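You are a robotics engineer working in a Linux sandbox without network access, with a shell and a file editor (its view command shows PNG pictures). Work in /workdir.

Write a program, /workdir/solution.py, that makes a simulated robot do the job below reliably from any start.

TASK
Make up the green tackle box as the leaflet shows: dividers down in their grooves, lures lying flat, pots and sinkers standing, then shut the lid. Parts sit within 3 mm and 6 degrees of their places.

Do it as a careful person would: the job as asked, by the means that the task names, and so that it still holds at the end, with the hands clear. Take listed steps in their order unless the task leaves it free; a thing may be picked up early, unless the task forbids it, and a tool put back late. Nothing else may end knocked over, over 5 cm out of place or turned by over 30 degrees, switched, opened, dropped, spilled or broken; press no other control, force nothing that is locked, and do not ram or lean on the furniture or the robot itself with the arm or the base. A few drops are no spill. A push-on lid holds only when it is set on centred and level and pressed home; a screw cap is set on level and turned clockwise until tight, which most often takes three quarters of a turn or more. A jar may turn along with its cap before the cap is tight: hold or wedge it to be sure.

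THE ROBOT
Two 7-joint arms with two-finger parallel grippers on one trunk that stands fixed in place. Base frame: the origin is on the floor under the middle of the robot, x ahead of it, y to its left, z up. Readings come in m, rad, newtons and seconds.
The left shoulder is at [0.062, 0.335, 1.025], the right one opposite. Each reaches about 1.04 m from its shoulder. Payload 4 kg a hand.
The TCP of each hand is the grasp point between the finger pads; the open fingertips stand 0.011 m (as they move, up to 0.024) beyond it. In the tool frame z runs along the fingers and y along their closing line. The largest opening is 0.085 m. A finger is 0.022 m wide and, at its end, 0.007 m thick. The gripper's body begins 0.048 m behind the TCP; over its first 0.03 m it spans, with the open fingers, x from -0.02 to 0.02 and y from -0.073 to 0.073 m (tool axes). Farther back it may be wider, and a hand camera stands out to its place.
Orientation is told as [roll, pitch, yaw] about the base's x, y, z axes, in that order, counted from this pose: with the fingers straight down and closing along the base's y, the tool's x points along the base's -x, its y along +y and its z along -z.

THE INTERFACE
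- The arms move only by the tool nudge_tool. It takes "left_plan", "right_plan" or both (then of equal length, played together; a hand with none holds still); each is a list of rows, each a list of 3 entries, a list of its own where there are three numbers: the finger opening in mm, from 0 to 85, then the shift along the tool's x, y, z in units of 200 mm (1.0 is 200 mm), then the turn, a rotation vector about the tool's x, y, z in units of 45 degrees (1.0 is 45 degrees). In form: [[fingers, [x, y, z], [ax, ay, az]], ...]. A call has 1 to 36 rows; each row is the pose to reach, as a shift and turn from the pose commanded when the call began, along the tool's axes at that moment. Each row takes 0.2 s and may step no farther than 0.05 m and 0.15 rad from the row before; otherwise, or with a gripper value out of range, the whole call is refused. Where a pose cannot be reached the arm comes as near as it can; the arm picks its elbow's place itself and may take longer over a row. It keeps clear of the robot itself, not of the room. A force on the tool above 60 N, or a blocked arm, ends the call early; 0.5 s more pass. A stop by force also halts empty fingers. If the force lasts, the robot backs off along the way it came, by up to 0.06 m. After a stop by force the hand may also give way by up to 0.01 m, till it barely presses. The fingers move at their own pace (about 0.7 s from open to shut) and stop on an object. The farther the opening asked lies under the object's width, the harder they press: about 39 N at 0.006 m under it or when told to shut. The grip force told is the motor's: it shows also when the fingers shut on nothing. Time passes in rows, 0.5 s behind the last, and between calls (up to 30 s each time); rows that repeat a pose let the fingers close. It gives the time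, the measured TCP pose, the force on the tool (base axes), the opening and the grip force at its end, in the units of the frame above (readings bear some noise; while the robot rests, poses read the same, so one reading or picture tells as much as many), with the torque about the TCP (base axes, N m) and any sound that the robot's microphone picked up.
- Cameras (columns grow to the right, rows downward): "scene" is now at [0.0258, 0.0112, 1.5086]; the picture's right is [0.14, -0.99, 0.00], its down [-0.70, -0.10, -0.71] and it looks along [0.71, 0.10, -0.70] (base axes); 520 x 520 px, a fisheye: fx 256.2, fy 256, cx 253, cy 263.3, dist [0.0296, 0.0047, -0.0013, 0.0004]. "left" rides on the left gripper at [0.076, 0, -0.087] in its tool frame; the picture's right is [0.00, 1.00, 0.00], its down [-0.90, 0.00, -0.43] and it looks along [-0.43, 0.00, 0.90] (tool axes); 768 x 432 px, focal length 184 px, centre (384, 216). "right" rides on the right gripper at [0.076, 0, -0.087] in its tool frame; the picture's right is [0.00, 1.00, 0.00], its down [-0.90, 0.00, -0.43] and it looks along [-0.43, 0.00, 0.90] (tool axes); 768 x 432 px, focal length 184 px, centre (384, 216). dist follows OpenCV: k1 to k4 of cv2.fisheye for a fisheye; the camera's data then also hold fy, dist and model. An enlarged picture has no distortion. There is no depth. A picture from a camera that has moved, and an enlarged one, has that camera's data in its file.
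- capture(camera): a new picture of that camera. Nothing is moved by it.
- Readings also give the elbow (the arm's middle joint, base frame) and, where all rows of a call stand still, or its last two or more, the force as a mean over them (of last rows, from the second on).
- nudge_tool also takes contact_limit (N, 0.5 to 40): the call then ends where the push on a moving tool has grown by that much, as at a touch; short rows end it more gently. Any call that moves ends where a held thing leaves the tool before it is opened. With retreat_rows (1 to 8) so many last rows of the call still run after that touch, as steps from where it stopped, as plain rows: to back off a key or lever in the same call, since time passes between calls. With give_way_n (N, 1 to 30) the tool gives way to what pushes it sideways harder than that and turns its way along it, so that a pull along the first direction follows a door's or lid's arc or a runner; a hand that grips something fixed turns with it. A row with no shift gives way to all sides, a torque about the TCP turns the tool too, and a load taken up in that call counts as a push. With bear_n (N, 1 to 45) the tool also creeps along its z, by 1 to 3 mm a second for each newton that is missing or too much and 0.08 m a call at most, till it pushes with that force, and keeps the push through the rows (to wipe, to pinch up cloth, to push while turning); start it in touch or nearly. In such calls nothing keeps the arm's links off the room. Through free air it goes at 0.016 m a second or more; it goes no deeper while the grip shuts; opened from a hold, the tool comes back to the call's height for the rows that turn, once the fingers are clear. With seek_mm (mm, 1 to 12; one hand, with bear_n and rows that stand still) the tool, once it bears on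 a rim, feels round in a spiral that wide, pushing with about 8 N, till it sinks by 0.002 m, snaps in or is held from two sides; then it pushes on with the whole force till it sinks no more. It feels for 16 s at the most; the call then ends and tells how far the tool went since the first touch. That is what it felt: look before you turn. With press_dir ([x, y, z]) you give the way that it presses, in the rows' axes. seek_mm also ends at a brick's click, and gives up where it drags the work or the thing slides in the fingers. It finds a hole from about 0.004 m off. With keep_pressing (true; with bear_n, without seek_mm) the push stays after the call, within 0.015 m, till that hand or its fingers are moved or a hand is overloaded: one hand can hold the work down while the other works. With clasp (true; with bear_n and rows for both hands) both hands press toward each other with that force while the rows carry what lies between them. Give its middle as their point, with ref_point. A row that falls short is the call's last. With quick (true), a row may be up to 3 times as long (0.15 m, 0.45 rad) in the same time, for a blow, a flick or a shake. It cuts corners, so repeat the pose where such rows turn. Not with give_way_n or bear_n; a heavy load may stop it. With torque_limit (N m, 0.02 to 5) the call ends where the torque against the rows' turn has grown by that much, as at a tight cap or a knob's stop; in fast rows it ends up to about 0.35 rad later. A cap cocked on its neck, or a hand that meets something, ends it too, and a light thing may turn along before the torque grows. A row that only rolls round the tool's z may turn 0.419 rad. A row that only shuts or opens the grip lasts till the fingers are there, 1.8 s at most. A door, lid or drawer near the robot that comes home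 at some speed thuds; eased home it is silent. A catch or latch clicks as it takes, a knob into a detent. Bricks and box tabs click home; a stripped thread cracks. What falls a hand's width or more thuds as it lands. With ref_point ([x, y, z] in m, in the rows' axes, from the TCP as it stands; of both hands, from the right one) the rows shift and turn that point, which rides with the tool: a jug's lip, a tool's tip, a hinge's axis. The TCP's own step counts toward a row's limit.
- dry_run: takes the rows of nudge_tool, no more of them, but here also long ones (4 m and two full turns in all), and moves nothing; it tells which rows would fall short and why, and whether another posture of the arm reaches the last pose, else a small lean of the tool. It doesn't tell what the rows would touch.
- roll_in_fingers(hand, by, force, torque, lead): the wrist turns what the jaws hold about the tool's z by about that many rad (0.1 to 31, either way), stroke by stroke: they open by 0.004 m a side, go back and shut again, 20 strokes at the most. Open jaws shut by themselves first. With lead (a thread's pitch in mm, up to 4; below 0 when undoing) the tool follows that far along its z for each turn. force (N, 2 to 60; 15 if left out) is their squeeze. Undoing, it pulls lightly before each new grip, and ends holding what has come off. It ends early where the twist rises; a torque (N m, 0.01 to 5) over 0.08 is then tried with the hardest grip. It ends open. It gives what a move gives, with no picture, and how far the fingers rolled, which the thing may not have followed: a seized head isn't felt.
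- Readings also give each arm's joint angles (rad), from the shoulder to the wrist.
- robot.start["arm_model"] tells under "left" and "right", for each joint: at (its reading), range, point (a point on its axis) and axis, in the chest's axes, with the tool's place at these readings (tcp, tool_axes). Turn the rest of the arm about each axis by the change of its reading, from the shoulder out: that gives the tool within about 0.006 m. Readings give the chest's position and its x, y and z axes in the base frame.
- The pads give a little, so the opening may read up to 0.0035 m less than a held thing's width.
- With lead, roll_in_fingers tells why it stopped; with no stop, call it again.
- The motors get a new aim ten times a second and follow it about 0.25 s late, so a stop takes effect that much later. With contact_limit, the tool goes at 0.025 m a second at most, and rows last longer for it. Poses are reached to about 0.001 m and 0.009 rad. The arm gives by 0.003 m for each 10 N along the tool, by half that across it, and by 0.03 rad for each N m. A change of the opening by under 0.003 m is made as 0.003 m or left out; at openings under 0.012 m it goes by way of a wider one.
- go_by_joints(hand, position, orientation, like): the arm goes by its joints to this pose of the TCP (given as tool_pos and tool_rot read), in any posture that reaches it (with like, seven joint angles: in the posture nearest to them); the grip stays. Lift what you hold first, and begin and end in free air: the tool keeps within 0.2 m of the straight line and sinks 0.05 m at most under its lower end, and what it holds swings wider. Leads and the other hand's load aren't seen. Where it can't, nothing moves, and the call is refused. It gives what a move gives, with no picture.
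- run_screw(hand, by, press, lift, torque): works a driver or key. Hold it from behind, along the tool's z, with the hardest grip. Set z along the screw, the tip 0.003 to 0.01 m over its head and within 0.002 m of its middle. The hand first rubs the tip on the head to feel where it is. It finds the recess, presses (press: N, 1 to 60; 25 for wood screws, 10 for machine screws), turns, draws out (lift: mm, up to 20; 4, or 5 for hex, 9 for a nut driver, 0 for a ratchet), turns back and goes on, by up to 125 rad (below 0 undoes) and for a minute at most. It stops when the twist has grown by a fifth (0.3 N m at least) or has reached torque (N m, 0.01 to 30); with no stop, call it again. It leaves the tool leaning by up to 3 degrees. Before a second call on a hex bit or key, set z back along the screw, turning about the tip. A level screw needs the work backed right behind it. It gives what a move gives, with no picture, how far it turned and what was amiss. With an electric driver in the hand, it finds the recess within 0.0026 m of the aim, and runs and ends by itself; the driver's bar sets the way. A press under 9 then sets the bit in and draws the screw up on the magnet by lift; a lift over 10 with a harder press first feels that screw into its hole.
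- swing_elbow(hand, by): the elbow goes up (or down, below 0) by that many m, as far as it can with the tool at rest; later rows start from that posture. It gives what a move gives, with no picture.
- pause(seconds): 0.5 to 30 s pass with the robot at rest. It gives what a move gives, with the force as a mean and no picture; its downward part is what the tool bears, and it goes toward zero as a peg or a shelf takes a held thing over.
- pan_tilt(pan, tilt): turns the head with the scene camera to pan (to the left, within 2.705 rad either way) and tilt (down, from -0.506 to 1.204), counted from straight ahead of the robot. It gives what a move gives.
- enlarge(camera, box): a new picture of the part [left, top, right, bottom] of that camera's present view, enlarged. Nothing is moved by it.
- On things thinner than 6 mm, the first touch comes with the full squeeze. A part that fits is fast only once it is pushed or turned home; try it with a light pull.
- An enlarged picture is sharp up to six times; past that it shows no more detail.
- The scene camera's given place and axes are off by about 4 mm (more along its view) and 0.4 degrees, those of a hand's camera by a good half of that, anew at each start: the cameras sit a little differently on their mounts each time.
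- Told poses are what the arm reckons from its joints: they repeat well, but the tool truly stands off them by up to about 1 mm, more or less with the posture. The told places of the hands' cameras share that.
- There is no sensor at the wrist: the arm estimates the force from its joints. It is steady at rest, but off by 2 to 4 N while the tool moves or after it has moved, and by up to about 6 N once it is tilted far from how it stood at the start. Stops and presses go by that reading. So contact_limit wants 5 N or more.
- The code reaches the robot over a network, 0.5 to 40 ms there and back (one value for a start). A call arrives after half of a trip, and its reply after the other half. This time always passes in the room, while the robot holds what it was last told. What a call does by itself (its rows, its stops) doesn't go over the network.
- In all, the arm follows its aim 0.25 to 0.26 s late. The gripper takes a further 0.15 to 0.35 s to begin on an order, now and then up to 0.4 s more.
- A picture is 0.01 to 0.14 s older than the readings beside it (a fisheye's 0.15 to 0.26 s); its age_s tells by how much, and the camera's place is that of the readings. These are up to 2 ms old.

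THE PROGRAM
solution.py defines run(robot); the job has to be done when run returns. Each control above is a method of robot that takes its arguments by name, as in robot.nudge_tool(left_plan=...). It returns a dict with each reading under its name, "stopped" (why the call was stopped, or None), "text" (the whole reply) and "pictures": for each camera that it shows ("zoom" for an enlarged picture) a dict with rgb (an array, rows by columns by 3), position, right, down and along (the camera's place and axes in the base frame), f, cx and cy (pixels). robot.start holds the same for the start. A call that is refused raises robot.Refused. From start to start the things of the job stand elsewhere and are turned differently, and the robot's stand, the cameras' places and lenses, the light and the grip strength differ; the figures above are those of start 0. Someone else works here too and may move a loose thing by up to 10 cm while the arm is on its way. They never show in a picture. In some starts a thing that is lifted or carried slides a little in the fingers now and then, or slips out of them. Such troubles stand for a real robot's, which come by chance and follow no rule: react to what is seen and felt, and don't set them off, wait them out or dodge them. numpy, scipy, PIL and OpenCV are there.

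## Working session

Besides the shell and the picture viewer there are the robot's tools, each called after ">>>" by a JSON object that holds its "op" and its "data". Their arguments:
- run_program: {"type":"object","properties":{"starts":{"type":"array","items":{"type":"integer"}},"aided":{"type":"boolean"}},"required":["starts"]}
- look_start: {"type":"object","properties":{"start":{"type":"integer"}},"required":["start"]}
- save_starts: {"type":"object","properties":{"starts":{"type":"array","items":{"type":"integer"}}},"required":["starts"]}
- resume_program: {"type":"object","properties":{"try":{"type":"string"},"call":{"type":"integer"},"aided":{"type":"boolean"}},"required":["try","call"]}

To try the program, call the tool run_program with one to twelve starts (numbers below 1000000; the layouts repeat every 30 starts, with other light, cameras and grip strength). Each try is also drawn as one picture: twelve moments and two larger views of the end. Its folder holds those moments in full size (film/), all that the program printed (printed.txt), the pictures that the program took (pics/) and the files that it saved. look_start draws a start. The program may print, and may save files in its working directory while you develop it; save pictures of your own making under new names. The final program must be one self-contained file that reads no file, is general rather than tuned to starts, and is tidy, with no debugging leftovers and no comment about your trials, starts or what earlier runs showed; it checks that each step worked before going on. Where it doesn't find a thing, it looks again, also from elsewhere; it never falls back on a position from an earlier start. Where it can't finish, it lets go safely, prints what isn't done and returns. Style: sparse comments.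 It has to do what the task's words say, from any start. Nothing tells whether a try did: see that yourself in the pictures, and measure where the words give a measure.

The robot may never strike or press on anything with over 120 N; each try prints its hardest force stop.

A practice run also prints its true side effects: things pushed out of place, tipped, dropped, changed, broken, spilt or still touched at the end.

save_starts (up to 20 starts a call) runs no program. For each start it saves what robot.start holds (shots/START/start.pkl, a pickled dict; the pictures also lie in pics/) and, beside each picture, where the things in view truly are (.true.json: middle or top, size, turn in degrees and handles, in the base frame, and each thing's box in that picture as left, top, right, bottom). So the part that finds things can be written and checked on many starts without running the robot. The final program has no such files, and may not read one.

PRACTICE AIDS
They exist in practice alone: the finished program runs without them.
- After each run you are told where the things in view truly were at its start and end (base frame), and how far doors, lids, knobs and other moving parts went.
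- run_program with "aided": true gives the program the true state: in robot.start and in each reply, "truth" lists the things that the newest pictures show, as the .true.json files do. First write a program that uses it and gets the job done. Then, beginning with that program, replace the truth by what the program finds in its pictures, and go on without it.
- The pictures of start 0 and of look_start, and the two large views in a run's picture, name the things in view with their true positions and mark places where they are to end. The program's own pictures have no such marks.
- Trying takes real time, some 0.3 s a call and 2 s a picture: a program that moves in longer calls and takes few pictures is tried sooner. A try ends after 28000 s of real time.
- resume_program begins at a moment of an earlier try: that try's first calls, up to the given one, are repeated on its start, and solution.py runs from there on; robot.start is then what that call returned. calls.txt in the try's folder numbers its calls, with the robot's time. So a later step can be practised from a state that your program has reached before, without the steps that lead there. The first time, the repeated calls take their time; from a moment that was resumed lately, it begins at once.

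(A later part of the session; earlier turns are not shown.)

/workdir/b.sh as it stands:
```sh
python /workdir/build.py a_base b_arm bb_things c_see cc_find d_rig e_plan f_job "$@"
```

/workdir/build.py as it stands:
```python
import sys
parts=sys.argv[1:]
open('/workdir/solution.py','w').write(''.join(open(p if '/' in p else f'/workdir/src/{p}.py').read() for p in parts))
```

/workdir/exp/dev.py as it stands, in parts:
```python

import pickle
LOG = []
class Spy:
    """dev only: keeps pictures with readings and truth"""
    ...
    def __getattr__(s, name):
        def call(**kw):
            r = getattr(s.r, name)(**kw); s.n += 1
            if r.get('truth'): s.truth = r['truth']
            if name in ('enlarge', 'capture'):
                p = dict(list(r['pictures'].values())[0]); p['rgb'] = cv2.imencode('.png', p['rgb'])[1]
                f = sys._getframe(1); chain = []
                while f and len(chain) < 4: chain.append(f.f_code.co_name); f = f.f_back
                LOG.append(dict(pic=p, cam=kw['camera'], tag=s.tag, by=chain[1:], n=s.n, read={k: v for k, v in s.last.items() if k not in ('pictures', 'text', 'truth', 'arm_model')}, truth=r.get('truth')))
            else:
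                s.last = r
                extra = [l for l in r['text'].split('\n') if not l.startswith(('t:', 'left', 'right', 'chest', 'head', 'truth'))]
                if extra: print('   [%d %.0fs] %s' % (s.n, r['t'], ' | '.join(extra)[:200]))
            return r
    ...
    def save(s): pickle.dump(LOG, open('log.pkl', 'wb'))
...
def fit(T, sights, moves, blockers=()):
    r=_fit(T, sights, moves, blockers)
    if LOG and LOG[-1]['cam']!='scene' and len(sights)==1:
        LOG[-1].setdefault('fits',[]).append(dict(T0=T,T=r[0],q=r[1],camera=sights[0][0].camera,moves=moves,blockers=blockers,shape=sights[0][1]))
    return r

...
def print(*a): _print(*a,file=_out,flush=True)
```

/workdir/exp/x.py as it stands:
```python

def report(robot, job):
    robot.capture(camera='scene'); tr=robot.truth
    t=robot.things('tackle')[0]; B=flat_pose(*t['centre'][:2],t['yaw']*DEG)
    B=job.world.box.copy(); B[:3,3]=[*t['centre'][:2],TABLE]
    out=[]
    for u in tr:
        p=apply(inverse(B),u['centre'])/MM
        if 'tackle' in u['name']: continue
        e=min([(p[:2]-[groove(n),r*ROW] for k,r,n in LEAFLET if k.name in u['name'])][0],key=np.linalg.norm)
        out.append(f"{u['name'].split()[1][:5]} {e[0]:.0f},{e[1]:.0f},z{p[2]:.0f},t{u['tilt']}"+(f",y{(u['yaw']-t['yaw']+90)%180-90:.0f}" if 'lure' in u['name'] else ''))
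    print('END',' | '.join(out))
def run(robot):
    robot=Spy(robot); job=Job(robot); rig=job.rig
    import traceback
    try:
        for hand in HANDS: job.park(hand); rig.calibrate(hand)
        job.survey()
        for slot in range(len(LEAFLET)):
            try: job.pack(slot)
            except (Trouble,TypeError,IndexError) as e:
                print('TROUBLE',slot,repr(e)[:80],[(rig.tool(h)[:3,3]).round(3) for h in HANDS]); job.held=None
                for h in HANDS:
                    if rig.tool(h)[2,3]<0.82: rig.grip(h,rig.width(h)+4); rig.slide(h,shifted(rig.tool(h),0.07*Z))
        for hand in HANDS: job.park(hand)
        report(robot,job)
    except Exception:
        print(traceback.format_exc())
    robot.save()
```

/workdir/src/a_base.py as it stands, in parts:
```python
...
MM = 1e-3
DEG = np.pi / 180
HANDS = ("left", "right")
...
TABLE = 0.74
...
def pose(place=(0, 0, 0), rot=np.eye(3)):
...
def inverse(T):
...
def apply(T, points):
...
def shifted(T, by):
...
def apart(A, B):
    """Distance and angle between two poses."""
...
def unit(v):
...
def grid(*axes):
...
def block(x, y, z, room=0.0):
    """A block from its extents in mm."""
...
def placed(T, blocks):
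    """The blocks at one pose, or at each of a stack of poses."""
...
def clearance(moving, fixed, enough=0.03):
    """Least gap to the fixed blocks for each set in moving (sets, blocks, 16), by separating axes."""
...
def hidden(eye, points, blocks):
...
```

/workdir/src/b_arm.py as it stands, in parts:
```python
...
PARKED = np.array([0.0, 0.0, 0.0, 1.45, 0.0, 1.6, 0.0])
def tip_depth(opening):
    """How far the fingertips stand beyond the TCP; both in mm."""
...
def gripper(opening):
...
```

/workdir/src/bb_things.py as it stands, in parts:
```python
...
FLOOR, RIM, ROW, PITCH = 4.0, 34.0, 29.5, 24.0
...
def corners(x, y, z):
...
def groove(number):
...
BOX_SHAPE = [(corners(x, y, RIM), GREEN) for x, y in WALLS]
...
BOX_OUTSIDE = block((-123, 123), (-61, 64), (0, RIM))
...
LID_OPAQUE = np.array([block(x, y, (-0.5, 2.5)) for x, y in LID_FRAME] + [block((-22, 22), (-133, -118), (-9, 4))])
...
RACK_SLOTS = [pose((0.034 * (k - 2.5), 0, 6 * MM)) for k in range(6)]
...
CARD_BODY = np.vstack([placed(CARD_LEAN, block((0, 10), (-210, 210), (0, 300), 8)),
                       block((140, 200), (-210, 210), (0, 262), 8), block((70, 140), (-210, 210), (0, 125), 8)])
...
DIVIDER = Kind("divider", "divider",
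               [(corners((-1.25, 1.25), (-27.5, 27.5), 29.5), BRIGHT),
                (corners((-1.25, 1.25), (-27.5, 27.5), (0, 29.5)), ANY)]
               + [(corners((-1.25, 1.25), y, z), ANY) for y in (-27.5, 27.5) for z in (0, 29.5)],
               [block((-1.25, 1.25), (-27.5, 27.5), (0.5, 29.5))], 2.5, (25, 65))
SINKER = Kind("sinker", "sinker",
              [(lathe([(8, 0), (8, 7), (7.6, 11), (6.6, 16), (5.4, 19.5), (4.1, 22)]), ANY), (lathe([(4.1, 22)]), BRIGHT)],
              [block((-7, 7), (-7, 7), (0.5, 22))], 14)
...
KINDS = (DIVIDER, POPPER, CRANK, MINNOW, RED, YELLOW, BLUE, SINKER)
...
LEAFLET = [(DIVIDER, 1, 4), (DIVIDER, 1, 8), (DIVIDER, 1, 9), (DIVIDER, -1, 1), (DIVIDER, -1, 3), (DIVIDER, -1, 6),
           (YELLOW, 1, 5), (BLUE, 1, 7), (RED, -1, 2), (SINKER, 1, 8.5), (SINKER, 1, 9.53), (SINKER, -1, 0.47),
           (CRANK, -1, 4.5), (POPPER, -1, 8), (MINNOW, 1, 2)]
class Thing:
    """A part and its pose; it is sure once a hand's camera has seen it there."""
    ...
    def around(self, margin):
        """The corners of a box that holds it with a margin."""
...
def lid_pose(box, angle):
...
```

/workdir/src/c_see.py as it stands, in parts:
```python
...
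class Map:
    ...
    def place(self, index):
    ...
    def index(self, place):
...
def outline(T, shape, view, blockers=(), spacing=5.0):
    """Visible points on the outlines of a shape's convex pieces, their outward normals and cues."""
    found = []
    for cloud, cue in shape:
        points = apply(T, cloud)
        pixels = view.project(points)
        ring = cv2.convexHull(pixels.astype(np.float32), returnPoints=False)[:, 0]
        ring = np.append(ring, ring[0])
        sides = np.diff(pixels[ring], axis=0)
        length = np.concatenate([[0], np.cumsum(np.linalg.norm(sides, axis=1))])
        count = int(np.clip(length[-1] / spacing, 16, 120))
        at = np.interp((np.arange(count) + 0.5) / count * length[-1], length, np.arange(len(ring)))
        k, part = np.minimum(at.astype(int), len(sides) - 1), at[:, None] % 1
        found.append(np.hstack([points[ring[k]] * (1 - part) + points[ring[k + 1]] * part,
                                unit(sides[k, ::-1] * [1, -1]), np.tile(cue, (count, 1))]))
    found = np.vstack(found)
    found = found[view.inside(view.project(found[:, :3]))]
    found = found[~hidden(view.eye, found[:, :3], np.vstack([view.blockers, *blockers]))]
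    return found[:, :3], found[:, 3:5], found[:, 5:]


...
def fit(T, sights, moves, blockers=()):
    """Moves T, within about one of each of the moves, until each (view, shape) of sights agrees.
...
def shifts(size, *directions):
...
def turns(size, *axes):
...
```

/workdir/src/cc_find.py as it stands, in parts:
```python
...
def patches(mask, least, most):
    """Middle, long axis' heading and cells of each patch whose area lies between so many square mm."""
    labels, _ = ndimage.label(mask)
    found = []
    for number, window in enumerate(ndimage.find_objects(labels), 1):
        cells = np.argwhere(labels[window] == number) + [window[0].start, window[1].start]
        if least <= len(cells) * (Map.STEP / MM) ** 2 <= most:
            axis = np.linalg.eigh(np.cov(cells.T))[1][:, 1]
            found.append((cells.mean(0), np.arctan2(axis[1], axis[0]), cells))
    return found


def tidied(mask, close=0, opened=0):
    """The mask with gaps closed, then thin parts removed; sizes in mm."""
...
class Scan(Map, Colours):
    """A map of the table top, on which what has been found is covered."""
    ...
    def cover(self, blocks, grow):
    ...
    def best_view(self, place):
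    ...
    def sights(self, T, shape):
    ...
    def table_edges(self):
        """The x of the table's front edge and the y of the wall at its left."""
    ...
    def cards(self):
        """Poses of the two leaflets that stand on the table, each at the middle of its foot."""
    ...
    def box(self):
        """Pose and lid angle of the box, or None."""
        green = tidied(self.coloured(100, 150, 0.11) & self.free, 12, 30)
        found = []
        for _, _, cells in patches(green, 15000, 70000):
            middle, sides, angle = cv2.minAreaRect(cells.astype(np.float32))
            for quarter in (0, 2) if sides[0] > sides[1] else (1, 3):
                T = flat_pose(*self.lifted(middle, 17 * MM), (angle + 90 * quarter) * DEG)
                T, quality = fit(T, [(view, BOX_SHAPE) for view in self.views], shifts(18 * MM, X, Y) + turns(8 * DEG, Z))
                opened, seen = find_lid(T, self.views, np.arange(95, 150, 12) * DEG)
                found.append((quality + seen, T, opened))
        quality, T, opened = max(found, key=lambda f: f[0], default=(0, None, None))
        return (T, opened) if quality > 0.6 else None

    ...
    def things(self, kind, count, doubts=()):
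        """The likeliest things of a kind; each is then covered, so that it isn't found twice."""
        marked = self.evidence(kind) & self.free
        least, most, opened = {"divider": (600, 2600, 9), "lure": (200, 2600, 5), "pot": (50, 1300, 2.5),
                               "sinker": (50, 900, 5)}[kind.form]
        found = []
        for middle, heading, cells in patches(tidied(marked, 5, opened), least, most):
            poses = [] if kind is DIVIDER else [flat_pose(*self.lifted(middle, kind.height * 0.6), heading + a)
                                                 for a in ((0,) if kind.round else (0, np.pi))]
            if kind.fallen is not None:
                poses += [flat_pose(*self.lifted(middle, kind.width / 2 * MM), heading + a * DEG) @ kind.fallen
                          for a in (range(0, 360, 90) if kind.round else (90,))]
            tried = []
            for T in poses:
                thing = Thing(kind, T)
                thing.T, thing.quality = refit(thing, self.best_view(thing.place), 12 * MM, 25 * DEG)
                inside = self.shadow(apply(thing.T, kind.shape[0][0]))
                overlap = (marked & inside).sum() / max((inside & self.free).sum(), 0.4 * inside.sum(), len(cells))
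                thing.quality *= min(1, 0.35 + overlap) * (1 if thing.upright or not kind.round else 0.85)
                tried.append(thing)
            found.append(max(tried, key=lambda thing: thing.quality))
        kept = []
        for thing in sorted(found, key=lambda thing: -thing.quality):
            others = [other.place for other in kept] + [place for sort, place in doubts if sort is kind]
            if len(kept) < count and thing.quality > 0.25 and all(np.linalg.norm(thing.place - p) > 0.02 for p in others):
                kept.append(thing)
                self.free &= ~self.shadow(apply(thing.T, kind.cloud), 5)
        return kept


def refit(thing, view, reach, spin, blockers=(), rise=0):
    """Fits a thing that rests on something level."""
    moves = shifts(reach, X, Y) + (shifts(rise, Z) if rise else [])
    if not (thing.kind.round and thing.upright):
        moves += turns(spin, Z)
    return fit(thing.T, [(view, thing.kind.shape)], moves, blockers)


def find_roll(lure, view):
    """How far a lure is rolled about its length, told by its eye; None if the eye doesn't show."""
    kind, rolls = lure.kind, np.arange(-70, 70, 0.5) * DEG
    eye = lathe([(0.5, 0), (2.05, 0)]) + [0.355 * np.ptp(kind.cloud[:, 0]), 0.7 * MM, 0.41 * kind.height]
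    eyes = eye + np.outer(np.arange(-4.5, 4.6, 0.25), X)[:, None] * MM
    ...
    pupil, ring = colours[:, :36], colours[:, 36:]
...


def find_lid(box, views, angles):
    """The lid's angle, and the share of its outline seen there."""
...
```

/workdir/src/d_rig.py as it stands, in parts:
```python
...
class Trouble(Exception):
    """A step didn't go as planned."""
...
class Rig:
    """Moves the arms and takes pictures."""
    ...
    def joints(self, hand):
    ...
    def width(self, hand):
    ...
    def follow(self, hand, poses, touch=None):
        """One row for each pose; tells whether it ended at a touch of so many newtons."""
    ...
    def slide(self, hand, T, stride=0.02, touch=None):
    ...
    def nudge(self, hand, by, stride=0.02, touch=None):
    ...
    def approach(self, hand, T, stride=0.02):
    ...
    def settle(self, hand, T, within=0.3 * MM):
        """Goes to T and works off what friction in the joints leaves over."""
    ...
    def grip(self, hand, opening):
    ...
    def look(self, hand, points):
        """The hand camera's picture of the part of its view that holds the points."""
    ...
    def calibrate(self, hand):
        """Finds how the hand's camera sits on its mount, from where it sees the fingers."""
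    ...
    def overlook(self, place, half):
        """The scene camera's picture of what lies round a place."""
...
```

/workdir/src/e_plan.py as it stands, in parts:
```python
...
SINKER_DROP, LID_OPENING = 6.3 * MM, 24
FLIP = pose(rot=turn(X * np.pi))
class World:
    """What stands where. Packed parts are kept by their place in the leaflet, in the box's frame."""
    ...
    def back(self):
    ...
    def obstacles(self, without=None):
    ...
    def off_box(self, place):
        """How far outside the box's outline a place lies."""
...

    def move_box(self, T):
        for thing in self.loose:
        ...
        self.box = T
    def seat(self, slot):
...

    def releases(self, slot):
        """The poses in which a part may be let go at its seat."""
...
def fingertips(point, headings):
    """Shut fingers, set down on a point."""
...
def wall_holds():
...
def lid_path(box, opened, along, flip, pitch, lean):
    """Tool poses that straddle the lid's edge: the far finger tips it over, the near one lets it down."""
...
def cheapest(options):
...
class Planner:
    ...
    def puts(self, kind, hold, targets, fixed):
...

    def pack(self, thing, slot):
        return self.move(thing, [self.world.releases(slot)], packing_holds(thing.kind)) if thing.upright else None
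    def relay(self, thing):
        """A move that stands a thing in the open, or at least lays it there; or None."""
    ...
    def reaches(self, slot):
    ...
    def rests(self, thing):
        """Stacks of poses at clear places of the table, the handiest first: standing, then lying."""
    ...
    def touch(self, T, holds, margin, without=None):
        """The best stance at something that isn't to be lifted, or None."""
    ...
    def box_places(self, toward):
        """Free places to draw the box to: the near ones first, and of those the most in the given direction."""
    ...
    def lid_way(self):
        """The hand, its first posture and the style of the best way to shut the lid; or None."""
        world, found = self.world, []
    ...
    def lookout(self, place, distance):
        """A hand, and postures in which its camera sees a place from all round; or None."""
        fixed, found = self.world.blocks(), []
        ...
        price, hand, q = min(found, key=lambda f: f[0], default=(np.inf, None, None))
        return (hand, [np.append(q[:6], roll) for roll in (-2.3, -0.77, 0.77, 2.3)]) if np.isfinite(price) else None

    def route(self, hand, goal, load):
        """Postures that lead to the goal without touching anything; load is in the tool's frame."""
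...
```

```bash
cd /workdir && python - <<'EOF'
p='src/c_see.py'; s=open(p).read()
s=s.replace('''    found = found[~hidden(view.eye, found[:, :3], np.vstack([view.blockers, *blockers]))]
''','''    own = [placed(T, DIVIDER.body)] if shape is DIVIDER.shape else []
    found = found[~hidden(view.eye, found[:, :3], np.vstack([view.blockers, *blockers, *own]))]
''')
open(p,'w').write(s)
p='src/cc_find.py'; s=open(p).read()
s=s.replace('''def refit(thing, view, reach, spin, blockers=(), rise=0):''','''def refit(thing, views, reach, spin, blockers=(), rise=0):''')
s=s.replace('''    return fit(thing.T, [(view, thing.kind.shape)], moves, blockers)''','''    return fit(thing.T, [(view, thing.kind.shape) for view in views], moves, blockers)''')
s=s.replace("refit(thing, self.best_view(thing.place), 12 * MM, 25 * DEG)","refit(thing, [self.best_view(thing.place)], 12 * MM, 25 * DEG)")
s=s.replace("find_lid(T, self.views, np.arange(95, 150, 12) * DEG)","find_lid(T, self.views, np.array([3, 95, 107, 119, 131, 143]) * DEG)")
open(p,'w').write(s)
p='src/e_plan.py'; s=open(p).read()
s=s.replace('''    def releases(self, slot):''','''    def missing(self):
        return Counter(kind for kind, _, _ in LEAFLET) - Counter(thing.kind for thing in self.things())

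    def due(self):
        return [slot for slot in range(len(LEAFLET)) if slot not in self.packed]

    def strays(self):
        return [thing for thing in self.loose if self.off_box(thing.place) < 3 * MM]

    def seated(self, thing, within, askew):
        """The free slot in whose seat a thing sits, or None."""
        for slot in self.due():
            local = inverse(self.seat(slot)) @ thing.T
            if LEAFLET[slot][0] is thing.kind and np.linalg.norm(local[:3, 3]) < within and thing.upright:
                if thing.kind.round or abs(local[1, 0]) < askew:
                    return slot

    def unpack(self, slot):
        self.loose.append(self.part(slot))
        del self.packed[slot]
        return self.loose[-1]

    def releases(self, slot):''')
s=s.replace('''    def pack(self, thing, slot):''','''    def fits(self, thing, stance):
        """Whether the fingers still have room where the thing has turned out to be."""
        path = np.array([shifted(thing.T @ stance.hold.tool, share * stance.lift) for share in (0, 0.15, 0.35)])
        return clearance(placed(path, gripper(stance.opening)), self.world.obstacles(thing)).min() > 0

    def pack(self, thing, slot):''')
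open(p,'w').write(s)
EOF
cat > src/f_job.py <<'EOF'


# ---------------------------------------------------------------- looking about

class Stuck(Exception):
    """The job can't be taken any further."""


class Scout:
    """Moves the hand that is at work about the table, and keeps the world up to date."""

    def __init__(self, robot):
        self.rig, self.world = Rig(robot), World()
        self.planner = Planner(self.rig, self.world)
        self.hand, self.held, self.exit = "left", None, None
        self.doubts, self.hints, self.tries = [], [], Counter()
        self.box_in_doubt = False

    def tool(self):
        return self.rig.tool(self.hand)

    def load(self):
        return [placed(self.held.T, self.held.kind.body)] if self.held else []

    def travel(self, hand, goal):
        if hand != self.hand:
            self.park()
            self.hand = hand
        if np.abs(goal - self.rig.joints(hand)).max() > 0.01:
            for q in [goal] if self.world.box is None else self.planner.route(hand, goal, self.load()):
                self.rig.swing(hand, q)

    def park(self):
        self.travel(self.hand, np.append(PARKED[:6], np.clip(self.rig.joints(self.hand)[6], -1.6, 1.6)))

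    def scan(self, camera):
        """A map of the table by the head's camera or by that of a parked hand."""
        tiles = [(np.array([x, y, TABLE]), half) for x, half in ((0.38, 64), (0.72, 56)) for y in (0.36, 0, -0.36)]
        if camera == "scene":
            return Scan([self.rig.overlook(place, half) for place, half in tiles])
        scan = Scan([self.rig.look(camera, place + corners((-200, 200), (-210, 210), 0)) for place, _ in tiles])
        scan.cover(scan.views[0].blockers[:10], 3)
        return scan

    def survey(self):
        self.park()
        for camera in ("scene",) + HANDS:
            if self.take_stock(self.scan(camera)) and self.world.rack is not None:
                return
        if self.world.box is None:
            raise Trouble("the box is not in sight")

    def take_stock(self, scan):
        world = self.world
        if world.front is None:
            world.front, world.wall = scan.table_edges()
        scan.free &= (scan.points[..., 0] > world.front) & (scan.points[..., 1] < world.wall - 0.01)
        world.cards = world.cards or scan.cards()
        scan.free &= scan.points[..., 0] < world.back()
        for card in world.cards:
            scan.cover(placed(card, CARD_BODY), 3)
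        box, lid = scan.box()
        if box is None:
            return False
        if world.box is None:
            world.box, world.lid = box, lid
        if np.any(np.array(apart(box, world.box)) > [0.011, 2.5 * DEG]) or abs(lid - world.lid) > 15 * DEG:
            world.move_box(box)
            world.lid, self.box_in_doubt = lid, bool(world.packed)
        scan.cover(placed(box, BOX_OUTSIDE), 3)
        scan.cover(placed(lid_pose(box, lid), LID_OPAQUE), 2)
        rack = scan.rack()
        if rack is not None and (world.rack is None or apart(rack, world.rack)[0] > 0.03):
            world.loose = [thing for thing in world.loose if not world.racked(thing)]
            world.rack = rack
            world.loose += [Thing(DIVIDER, rack @ slot) for slot in RACK_SLOTS]
        if world.rack is not None:
            scan.cover(placed(world.rack, block((-98, 98), (-28, 28), (0, 36))), 3)
        world.loose = [thing for thing in world.loose if thing.sure or world.racked(thing)]
        for thing in world.loose:
            scan.cover(placed(thing.T, thing.kind.body), 9)
        for kind in KINDS:
            world.loose += scan.things(kind, world.missing()[kind], self.doubts)
        return True

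    def see(self, thing, reach, spin):
        """Measures a loose thing with the hand's camera; forgets it if it isn't there."""
        world, view = self.world, self.rig.look(self.hand, thing.around(reach + 6 * MM))
        T, thing.quality = refit(thing, [view], reach, spin, [world.screens(thing)])
        if thing.quality < (0.3 if thing.kind.form == "lure" else 0.4):
            world.loose.remove(thing)
            self.doubts.append((thing.kind, thing.place))
            self.suspect(thing.place)
            raise Trouble(f"the {thing.kind.name} isn't where it was")
        if not thing.sure:
            error = T[:3, 3] - thing.T[:3, 3]
            if world.racked(thing):
                world.rack = shifted(world.rack, error)
            for other in world.loose:
                if not other.sure and (world.racked(other) if world.racked(thing) else apart(other.T, T)[0] < 0.1):
                    other.T = shifted(other.T, error)
        thing.T, thing.sure = T, True
        return view

    def see_roll(self, lure, reach, spin):
        """How far a lure is rolled off its flat. Where its eye doesn't show, that is far."""
        view = self.see(lure, reach, spin)
        roll = find_roll(lure, view)
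        roll = -28 * DEG if roll is None else np.clip(roll, -28 * DEG, 28 * DEG)
        lure.rolled = not -11 * DEG < roll < 7 * DEG
        return roll

    def see_box(self, reach, views=None):
        world = self.world
        views = views or [self.rig.look(self.hand, apply(world.box, corners((-130, 130), (-68, 68), RIM)))]
        T, quality = fit(world.box, [(view, BOX_SHAPE) for view in views],
                         shifts(reach, X, Y) + shifts(2 * MM, Z) + turns(6 * reach, Z),
                         [placed(self.tool(), blocks) for blocks in self.load()])
        if quality < 0.35 or abs(T[2, 3] - TABLE) > 5 * MM:
            raise Trouble("the box isn't where it was")
        world.move_box(T)

    def see_lid(self, angles):
        world = self.world
        view = self.rig.look(self.hand, np.vstack([apply(lid_pose(world.box, angle), corners((-130, 130), (-135, 0), 0))
                                                   for angle in angles]))
        angle, quality = find_lid(world.box, [view], angles)
        if quality > 0.25:
            world.lid = angle

    def suspect(self, place):
        """Notes a place where something may have come to lie."""
        self.hints.append(np.append(place[:2], TABLE + 0.01))
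        self.box_in_doubt |= self.world.off_box(place) < 0.08

    def look_round(self, place, region):
        """Pictures of a region from four sides."""
        hand, postures = self.planner.lookout(place, 0.1)
        views = []
        for q in postures[::-1] if hand and self.rig.joints(hand)[6] > 0 else postures:
            self.travel(hand, q)
            if self.rig.asked[hand] < 85:
                self.rig.grip(hand, 85)
            views.append(self.rig.look(hand, region))
        return views

    def pick_out(self, views, place):
        """Adds what is missing, as far as the pictures show it."""
        for kind, count in self.world.missing().items():
            for _ in range(count):
                thing = locate(kind, views, place, self.world)
                if thing is None:
                    break
                self.world.loose.append(thing)

    def search(self, place):
        views = self.look_round(place, place + corners((-120, 120), (-120, 120), 0))
        if views:
            self.pick_out(views, place)

    def inspect(self):
        """Checks every part in the box, and finds what has strayed into it."""
        world = self.world
        middle = apply(world.box, 0.02 * Z)
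        views = self.look_round(middle, apply(world.box, corners((-150, 150), (-90, 90), (0, RIM))))
        if not views:
            raise Stuck("the box is out of reach")
        self.see_box(14 * MM, views)
        world.loose = [thing for thing in world.loose if thing not in world.strays()]
        self.pick_out(views, middle)
        for slot in list(world.packed):
            part = world.unpack(slot)
            screens = [world.screens(part)]
            T, quality = refit(part, views, 5 * MM, 6 * DEG, screens, 4 * MM * (part.kind is DIVIDER))
            if quality > (0.3 if part.kind.form == "lure" else 0.45):
                part.T = T
            elif share_in_view(part, views, screens) > 0.3:
                world.loose.remove(part)
        self.pick_out(views, middle)
        for thing in world.strays():
            self.book(thing)
        self.box_in_doubt = False

    def book(self, thing):
        """Counts a thing as packed if it sits in a seat; after several tries a near miss has to do."""
        slot = self.world.seated(thing, 2.3 * MM, 4.5 * DEG)
        near = self.world.seated(thing, 6 * MM, 8 * DEG)
        slot = near if self.tries["pack", near] >= 5 else slot
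        if slot is not None and not thing.rolled:
            self.world.loose.remove(thing)
            self.world.packed[slot] = inverse(self.world.box) @ thing.T


# ---------------------------------------------------------------- handling things

class Handler(Scout):
    """Takes things and puts them down, rolls lures flat, draws the box and shuts it."""

    def __init__(self, robot):
        super().__init__(robot)
        self.hold, self.drawn = None, np.zeros(3)

    def enter(self, stance):
        self.travel(stance.hand, stance.q)
        self.exit = self.tool()[:3, 3], unit(stance.lift)

    def leave(self):
        if self.exit:
            (place, way), self.exit = self.exit, None
            left = (place - self.tool()[:3, 3]) @ way
            for length, stride in ((min(left, 0.025), 0.008), (left - 0.025, 0.02)):
                if length > MM:
                    self.rig.nudge(self.hand, length * way, stride)

    def pinch(self, T, stance):
        """Goes in from close by and shuts the fingers on what is at T."""
        rig, hand, hold = self.rig, self.hand, stance.hold
        rig.settle(hand, shifted(T @ hold.tool, 0.3 * stance.lift), 0.6 * MM)
        rig.approach(hand, T @ hold.tool, 0.008)
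        rig.settle(hand, T @ hold.tool, 0.5 * MM)
        if not max(rig.asked[hand] and 0, hold.width - 4, 1.2) < rig.grip(hand, max(0, hold.width - 5.5)) < hold.width + 4:
            rig.grip(hand, stance.opening)
            raise Trouble("the fingers didn't get the hold they were after")

    def take(self, thing, stance):
        """Lifts a thing, unless the close look calls for another plan."""
        thing.T = stance.T
        self.enter(stance)
        self.rig.grip(self.hand, stance.opening)
        self.see(thing, 14 * MM, 15 * DEG)
        if not self.planner.fits(thing, stance):
            return self.count("look", thing.kind, 12)
        self.rig.approach(self.hand, shifted(thing.T @ stance.hold.tool, 0.35 * stance.lift))
        self.see(thing, 3 * MM, 3 * DEG)
        thing.sure = False
        self.pinch(thing.T, stance)
        self.world.loose.remove(thing)
        self.held, self.hold = Thing(thing.kind, inverse(self.tool()) @ thing.T), stance.hold
        self.first_sight = self.see_held()
        self.leave()

    def count(self, what, which, most):
        self.tries[what, which] += 1
        if self.tries[what, which] > most:
            raise Stuck(f"too many tries to {what}")

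    def see_held(self):
        """The held thing's pose in the hand, as far as a slide between the pads shows."""
        tool, held = self.tool(), self.held
        seen = Thing(held.kind, tool @ held.T)
        view = self.rig.look(self.hand, seen.around(8 * MM))
        closing, pads = tool[:3, 1], apply(tool, Z * (tip_depth(self.hold.width) - 4) * MM)
        swing = np.concatenate([np.cross(closing, seen.T[:3, 3] - pads), closing]) * 10 * DEG
        T, quality = fit(seen.T, [(view, held.kind.shape)],
                         shifts(5 * MM, unit(np.cross(closing, seen.place - view.eye))) + shifts(0.7 * MM, closing) + [swing])
        return Thing(held.kind, inverse(tool) @ T, quality)

    def holding(self):
        return self.held is not None and self.rig.width(self.hand) > self.rig.asked[self.hand] + 1.2

    def put(self, stance):
        rig, world, hand, held = self.rig, self.world, self.hand, self.held
        boxed, local = world.off_box(stance.T[:3, 3]) < 0, inverse(world.box) @ stance.T
        drop = SINKER_DROP * (boxed and held.kind is SINKER)

        def goal(above):
            return shifted(world.box @ local if boxed else stance.T, above * Z) @ inverse(held.T)

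        self.enter(stance)
        if boxed:
            self.see_box(14 * MM)
            rig.approach(hand, goal(0.037 - drop))
            self.see_box(2 * MM)
            self.last_sight = self.see_held()
        rig.settle(hand, goal(0.035 - drop if boxed else 0.016))
        touched = rig.slide(hand, goal(-0.5 * MM if boxed else -3 * MM), 0.008, touch=7)
        short = self.tool()[2, 3] - goal(0)[2, 3]
        if touched and short > (0.02 if held.kind is DIVIDER and boxed else 0.008):
            self.box_in_doubt |= boxed
            raise Trouble(f"something is in the {held.kind.name}'s way")
        self.box_in_doubt |= boxed and short > 2 * MM
        if not self.holding():
            raise Trouble(f"the {held.kind.name} has slipped")
        thing = Thing(held.kind, shifted(goal(-drop) @ held.T, 0), sure=True)
        if thing.T[2, 2] < -0.99:
            thing.T = thing.T @ pose(held.kind.middle) @ FLIP @ pose(-held.kind.middle)
        self.held = None
        world.loose.append(thing)
        rig.grip(hand, stance.opening)
        self.leave()
        if boxed:
            self.see_box(3 * MM)
        (self.see_roll if thing.kind.form == "lure" else self.see)(thing, (6 if boxed else 12) * MM, 12 * DEG)
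        self.book(thing)

    def carry(self, move):
        self.take(move.thing, move.pick)
        if self.held:
            self.put(move.put)

    def set_down(self):
        """Puts the held thing on the table, where it can be taken anew."""
        here, fixed = Thing(self.held.kind, self.tool() @ self.held.T), self.world.obstacles()
        for targets in self.planner.rests(here):
            stance = self.planner.puts(here.kind, self.hold, targets, fixed).get(self.hand)
            if stance:
                return self.put(stance)
        raise Stuck(f"no room to put the {here.kind.name} down")

    def flatten(self, lure):
        """Rolls a lure onto its flat under the shut fingertips, if need be; tells whether it was."""
        rig, height = self.rig, lure.kind.height
        stance = self.planner.touch(lure.T, fingertips((10, 0, height / MM), (180, 150, 210)), 0, lure)
        if stance is None:
            lure.rolled = False
            return False
        hand = stance.hand

        def tips(above):
            return shifted(lure.T @ stance.hold.tool, above * Z)

        self.enter(stance)
        rig.grip(hand, 0)
        self.see(lure, 14 * MM, 15 * DEG)
        for stroke in range(7):
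            rig.approach(hand, tips(14 * MM))
            roll = self.see_roll(lure, 5 * MM, 4 * DEG)
            if not lure.rolled or stroke == 6:
                break
            rig.settle(hand, tips(8 * MM), 0.6 * MM)
            rig.slide(hand, tips(-5 * MM), 0.003, touch=5)
            rig.nudge(hand, -0.8 * MM * Z)
            gone = 0
            for _ in range(3):
                way = np.clip(gone + (roll + DEG) * height, -9 * MM, 9 * MM) - gone
                rig.nudge(hand, way * lure.T[:3, 1], 2 * MM)
                lure.T, gone = shifted(lure.T, way / 2 * lure.T[:3, 1]), gone + way
                roll = self.see_roll(lure, 5 * MM, 4 * DEG)
                if abs(roll + DEG) < 1.2 * DEG or abs(gone) > 8.9 * MM:
                    break
            rig.nudge(hand, 4 * MM * Z, MM)
        lure.rolled = False
        self.leave()
        return stroke > 0

    def draw_box(self, by):
        stance = self.planner.touch(self.world.box, wall_holds(), 8)
        if stance is None:
            raise Stuck("the box is out of reach")
        self.enter(stance)
        self.rig.grip(self.hand, stance.opening)
        self.see_box(14 * MM)
        self.rig.approach(self.hand, shifted(self.world.box @ stance.hold.tool, 0.35 * stance.lift))
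        self.see_box(2 * MM)
        self.pinch(self.world.box, stance)
        try:
            self.rig.approach(self.hand, shifted(self.tool(), by), 4 * MM)
        finally:
            self.rig.grip(self.hand, stance.opening)
        self.world.move_box(shifted(self.world.box, by))
        self.drawn = self.drawn + by
        self.leave()
        self.see_box(14 * MM)

    def lower_lid(self, hand, q, style):
        rig, world = self.rig, self.world
        self.travel(hand, q)
        rig.grip(hand, LID_OPENING)
        self.see_box(14 * MM)
        self.see_lid([world.lid])
        path = lid_path(world.box, world.lid, *style)
        self.exit = self.tool()[:3, 3], Z
        rig.approach(hand, shifted(path[0], 0.03 * Z))
        rig.approach(hand, path[0], 0.008)
        rig.follow(hand, path[1:])
        rig.nudge(hand, -0.012 * world.box[:3, 1], 2 * MM)
        self.exit = self.tool()[:3, 3] + 0.08 * Z, Z
        self.leave()
        self.see_lid([3 * DEG, world.lid])

    def latch(self):
        """Presses the lid's edge down until it stays there; tells whether it does."""
        stance = self.planner.touch(self.world.box, fingertips((0, -55, 54), range(0, 360, 90)), 0)
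        if stance is None:
            raise Stuck("the lid's catch is out of reach")
        self.enter(stance)
        self.rig.grip(self.hand, 0)

        def press(force):
            T = self.world.box @ stance.hold.tool
            self.rig.approach(self.hand, shifted(T, -6 * MM * Z))
            if not self.rig.slide(self.hand, shifted(T, -0.04 * Z), 4 * MM, touch=force):
                raise Trouble("the lid isn't where it was")
            return 54 + (self.tool() - T)[2, 3] / MM

        for force in (14, 22, 31, 40):
            press(force)
            if "click" in self.rig.now["text"] or press(5) < 38.5:
                break
        shut = press(5) < 39
        self.leave()
        return shut


# ---------------------------------------------------------------- the job

class Job(Handler):
    """Chooses each next step from what is known of the table."""

    def __init__(self, robot):
        super().__init__(robot)
        self.order = list(range(len(LEAFLET)))
        self.places, self.checked, self.shut = [], False, False

    def run(self):
        for self.hand in HANDS:
            self.park()
            self.rig.calibrate(self.hand)
        upset = True
        while not self.shut:
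            try:
                if upset:
                    self.regroup()
                upset = False
                self.step()
            except Trouble as trouble:
                print(f"Looking again: {trouble}")
                self.count("get on", None, 40)
                upset = True

    def regroup(self):
        if self.held:
            self.rig.grip(self.hand, self.rig.asked[self.hand])
            if not self.holding():
                self.held = None
                self.suspect(self.tool()[:3, 3])
        self.checked = False
        self.leave()
        self.survey()

    def step(self):
        world = self.world
        rolled = [thing for thing in world.loose if thing.rolled]
        if self.held:
            self.set_down()
        elif world.lid < 20 * DEG:
            self.finish()
        elif self.box_in_doubt:
            self.inspect()
        elif rolled:
            self.count("flatten", rolled[0].kind, 10)
            self.flatten(rolled[0])
            self.book(rolled[0])
        elif world.strays():
            self.clear(max(world.strays(), key=lambda thing: thing.place[2]))
        elif world.missing():
            self.hunt()
        elif world.due():
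            self.pack()
        elif np.linalg.norm(self.drawn) > 0.046:
            self.draw_box(-self.drawn)
        elif not self.checked:
            self.check()
        else:
            self.count("shut the lid", None, 5)
            way = self.planner.lid_way()
            self.lower_lid(*way) if way else self.make_room(self.planner.lid_way, -X)

    def open_slots(self):
        """The slots that may be filled now: the dividers' come first."""
        due = [slot for slot in self.order if slot not in self.world.packed]
        return [slot for slot in due if LEAFLET[slot][0] is DIVIDER] or due

    def fill(self, move, slot):
        self.count("pack", slot, 10)
        self.checked = False
        self.carry(move)

    def pack(self):
        world, planner = self.world, self.planner
        for slot in self.open_slots():
            things = [thing for thing in world.loose if thing.kind is LEAFLET[slot][0]]
            if planner.reaches(slot):
                move = cheapest(planner.pack(thing, slot) for thing in things)
                if move:
                    return self.fill(move, slot)
                move = next(filter(None, map(planner.relay, things)), None) if self.tries["relay", slot] < 6 else None
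                if move:
                    self.count("relay", slot, 6)
                    return self.carry(move)
            self.order.append(self.order.pop(self.order.index(slot)))
        if planner.reaches(slot):
            thing = things[0]
            self.make_room(lambda: planner.pack(thing, slot) or planner.relay(thing), unit(world.box[:3, 3] - thing.place))
        else:
            self.make_room(lambda: planner.reaches(slot), -X)

    def make_room(self, helps, toward):
        """Draws the box to a place where the next step can be done."""
        self.count("make room", None, 5)
        world, box = self.world, self.world.box
        for T in list(self.planner.box_places(toward)):
            world.move_box(T)
            better = helps()
            world.move_box(box)
            if better:
                return self.draw_box((T - box)[:3, 3])
        raise Stuck("the next step is out of reach")

    def clear(self, stray):
        """Moves a stray to its seat or out of the box; what keeps the fingers from it comes out first."""
        world, planner = self.world, self.planner
        slots = [slot for slot in self.open_slots() if LEAFLET[slot][0] is stray.kind]
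        slot = min(slots, key=lambda slot: apart(world.seat(slot), stray.T)[0], default=None)
        move = slot is not None and planner.pack(stray, slot)
        if move:
            return self.fill(move, slot)
        self.count("clear the box", None, 25)
        self.checked, self.box_in_doubt = False, True
        move = next(filter(None, map(planner.relay, [stray] + [thing for thing in world.strays() if thing is not stray])), None)
        if move is None:
            raise Stuck(f"the {stray.kind.name} can't be got out of the box")
        self.carry(move)

    def hunt(self):
        """Looks for what is missing: where it was lost, in and behind the box, in the rack, then all over."""
        world = self.world
        if self.hints:
            self.places = [self.hints.pop()] + [place for place in self.places]
        if not self.places:
            self.count("find everything", None, 3)
            self.box_in_doubt = True
            self.places = [*apply(world.box, corners((-70, 70), 170, 10)), *([] if world.rack is None else [world.rack[:3, 3]]),
                           *grid(np.arange(world.front + 0.09, 0.8, 0.19), np.arange(world.wall - 0.1, -0.65, -0.2), [TABLE + 0.01])]
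        else:
            self.search(self.places.pop(0))
        if not world.missing():
            self.hints, self.places = [], []

    def check(self):
        """The last look into the box, with a close one at each lure."""
        self.count("check", None, 12)
        self.inspect()
        self.checked = not self.world.due()
        for slot in [slot for slot in self.world.packed if LEAFLET[slot][0].form == "lure"] * self.checked:
            lure = self.world.unpack(slot)
            if self.flatten(lure) and self.tries["check", None] < 5:
                self.checked = False
            self.see_box(3 * MM)
            self.book(lure)

    def finish(self):
        if self.world.due():
            raise Stuck("the lid has fallen shut")
        self.count("latch the lid", None, 3)
        self.shut = self.latch()

    def withdraw(self):
        """Lets go of whatever is held, low over the table, and takes the hands away."""
        for action in (self.leave, lambda: self.held and self.set_down(), self.leave, self.park):
            try:
                action()
            except (Trouble, Stuck) as trouble:
                print(f"While withdrawing: {trouble}")


def run(robot):
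    job = Job(robot)
    try:
        job.run()
    except (Stuck, Trouble) as reason:
        left = [LEAFLET[slot][0].name for slot in job.world.due()] + ["shutting the lid"]
        print(f"Stopped: {reason}. Not done: {', '.join(left)}.")
    job.withdraw()
    if job.shut:
        print("The tackle box is made up and shut.")
EOF
python - <<'EOF'
p='/workdir/src/e_plan.py'; s=open(p).read()
s=s.replace('''    def move_box(self, T):''','''    def racked(self, thing):
        return (thing.kind is DIVIDER and thing.upright and self.rack is not None
                and (np.abs(apply(inverse(self.rack), thing.place)[:2]) < [0.1, 0.02]).all())

    def move_box(self, T):''')
s=s.replace('''        return (hand, [np.append(q[:6], roll) for roll in (-2.3, -0.77, 0.77, 2.3)]) if np.isfinite(price) else None''','''        return (hand, [np.append(q[:6], roll) for roll in (-2.3, -0.77, 0.77, 2.3)]) if np.isfinite(price) else (None, [])''')
s=s.replace("sees a place from all round; or None.","sees a place from all round, if there are any.")
open(p,'w').write(s)
p='/workdir/src/cc_find.py'; s=open(p).read()
s=s.replace('''        """Pose and lid angle of the box, or None."""''','''        """Pose and lid angle of the box; None for both if it isn't seen."""''')
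s=s.replace("return (T, opened) if quality > 0.6 else None","return (T, opened) if quality > 0.6 else (None, None)")
s=s.replace('''def find_roll(''','''def share_in_view(thing, views, blockers):
    seen, whole = (sum(len(outline(thing.T, thing.kind.shape, view, b)[0]) for view in views) for b in (blockers, ()))
    return seen / max(whole, 1)


def find_roll(''')
s=s.replace('''        found = []
        for middle, heading, cells in patches(tidied(marked, 5, opened), least, most):''','''        found = []
        for middle, heading, cells in patches(tidied(marked, 5, opened), least, most) if count else ():''')
open(p,'w').write(s)
p='/workdir/src/f_job.py'; s=open(p).read()
s=s.replace("if not max(rig.asked[hand] and 0, hold.width - 4, 1.2) <","if not max(hold.width - 4.2, 1.2) <")
open(p,'w').write(s)
EOF
cat > src/cd_stray.py <<'EOF'


def locate(kind, views, place, world):
    return None
EOF
echo 'python /workdir/build.py a_base b_arm bb_things c_see cc_find cd_stray d_rig e_plan f_job "$@"' > b.sh
```

```text
(no output)
```

```bash
cd /workdir && sed -i 's/thing = Thing(held.kind, shifted(goal(-drop) @ held.T, 0), sure=True)/thing = Thing(held.kind, goal(-drop) @ held.T, sure=True)/' src/f_job.py && python - <<'EOF'
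p='/workdir/exp/dev.py'; s=open(p).read()
s=s.replace("if LOG and LOG[-1]['cam']!='scene' and len(sights)==1:","if LOG and LOG[-1].get('cam','scene')!='scene' and len(sights)==1:")
s=s.replace("moves=moves,blockers=blockers,shape=sights[0][1]","blockers=[np.float32(b) for b in blockers],shape=[k.name for k in KINDS if k.shape is sights[0][1]] or sights[0][1]")
s=s.replace("p['rgb'] = cv2.imencode('.png', p['rgb'])[1]","p['rgb'] = cv2.imencode('.png', p['rgb'])[1] if 'look_round' in str([f.function for f in inspect.stack(0)[:4]]) else cv2.imencode('.jpg', p['rgb'],[1,95])[1]")
s=s.replace("import pickle","import pickle, inspect, traceback, time")
s+='''

def report(robot, job):
    robot.capture(camera='scene'); tr=robot.truth
    if not tr: return
    t=robot.things('tackle')[0]
    B=job.world.box.copy(); B[:3,3]=[*t['centre'][:2],TABLE]
    out=[]
    for u in tr:
        p=apply(inverse(B),u['centre'])/MM
        if 'tackle' in u['name']: continue
        e=min([(p[:2]-[groove(n),r*ROW] for k,r,n in LEAFLET if k.name in u['name'])][0],key=np.linalg.norm)
        out.append(f"{u['name'].split()[1][:5]} {e[0]:.0f},{e[1]:.0f},z{p[2]:.0f},t{u['tilt']}"+(f",y{(u['yaw']-t['yaw']+90)%180-90:.0f}" if 'lure' in u['name'] else ''))
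    print('END',' | '.join(out))

def brief(a,job):
    w=job.world
    if isinstance(a,Thing): return f"{a.kind.name}@{np.round(a.place,3)}"+(f" box{np.round(apply(inverse(w.box),a.place)/MM)}" if w.off_box(a.place)<0.03 else '')+('' if a.upright else f' tilt{np.arccos(np.clip(a.T[2,2],-1,1))/DEG:.0f}')
    if isinstance(a,Stance): return f"{a.hand} p{a.price:.1f} w{a.hold.width} o{a.opening} lean{np.arccos(-(a.T@a.hold.tool)[2,2].clip(-1,1))/DEG:.0f}"
    if isinstance(a,np.ndarray) and a.size<4: return str(np.round(a,3))
    if isinstance(a,(int,str)): return str(a)
    return ''
def trace(cls,name,after=None):
    f=getattr(cls,name)
    def g(self,*a,**k):
        spy=self.rig.robot
        if not after: print(f"[{spy.n} {spy.last['t']:.0f}s] {name}",*[brief(x,self) for x in a])
        if name in('take','flatten'): spy.tag=a[0].kind.name
        r=f(self,*a,**k)
        if after: after(self,r,*a)
        return r
    setattr(cls,name,g)
for n in 'survey search inspect take put set_down flatten draw_box lower_lid latch make_room clear check withdraw'.split(): trace(Job,n)
def truth_of(job,kind,place):
    c=[t for t in job.rig.robot.truth or [] if kind.name in t['name']]
    return min(c,key=lambda t:np.linalg.norm(place-t['centre']),default=None)
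def a_see(job,r,thing,*a):
    t=truth_of(job,thing.kind,thing.place)
    print(f"      see q{thing.quality:.2f}",*([np.round((thing.place-t['centre'])[:2]/MM,1),f"t{t['tilt']}"] if t else []))
trace(Job,'see',a_see)
trace(Job,'see_roll',lambda job,r,*a:print(f'      roll {r/DEG:.1f}'))
def a_held(job,r):
    h=job.held; t=truth_of(job,h.kind,apply(job.tool(),h.place))
    print('      held',h.kind.name,np.round((r.place-h.place)/MM,1),round(Rotation.from_matrix(r.T[:3,:3]@h.T[:3,:3].T).as_rotvec()[1]/DEG,1),f'q{r.quality:.2f} w{job.rig.width(job.hand):.1f}',*(['true',np.round((apply(inverse(job.tool()),t['centre'])-h.place)/MM,1),t['tilt']] if t else []))
trace(Job,'see_held',a_held)
def a_book(job,r,thing):
    w=job.world; s=min([s for s in range(15) if LEAFLET[s][0] is thing.kind],key=lambda s:apart(w.seat(s),thing.T)[0]); D=inverse(w.seat(s))@thing.T
    if w.off_box(thing.place)<0: print('      book',s,np.round(D[:3,3]/MM,1),round(np.arcsin(D[1,0])/DEG,1)*(not thing.kind.round),f'q{thing.quality:.2f}','LOOSE' if thing in w.loose else '')
trace(Job,'book',a_book)
trace(Job,'take_stock',lambda job,r,*a:print('      stock',r,'missing',[k.name for k in job.world.missing().elements()],'lid',job.world.lid and round(job.world.lid/DEG),' '.join(f'{t.kind.name[:3]}{t.quality:.2f}' for t in job.world.loose if t.kind is not DIVIDER)))
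_look_round=Job.look_round
def look_round(self,place,region):
    v=_look_round(self,place,region); w=self.world
    LOG.append(dict(round=[(x.camera,x.blockers) for x in v],place=place,truth=self.rig.robot.truth,tag='round',world=dict(front=w.front,wall=w.wall,box=w.box,lid=w.lid,rack=w.rack,cards=w.cards,packed=dict(w.packed),loose=[(t.kind.name,t.T,t.sure) for t in w.loose])))
    return v
Job.look_round=look_round
_locate=locate
def locate(kind,views,place,world):
    t=time.time(); r=_locate(kind,views,place,world)
    print('      locate',kind.name,r and (np.round(apply(inverse(world.box),r.place)/MM),round(np.arccos(np.clip(r.T[2,2],-1,1))/DEG),round(r.quality,2)),f'{time.time()-t:.1f}s'); return r
JOBS=[]
_init=Job.__init__
def init(self,robot): _init(self,robot); JOBS.append(self)
Job.__init__=init
_run=run
def run(robot):
    robot=Spy(robot)
    try:
        main(robot); report(robot,JOBS[-1])
    except Exception:
        print(traceback.format_exc())
    robot.save()
main=_run
'''
open(p,'w').write(s)
EOF
sh b.sh exp/dev.py && python -c "import solution" && rm -f log.txt
```

```text
(no output)
```

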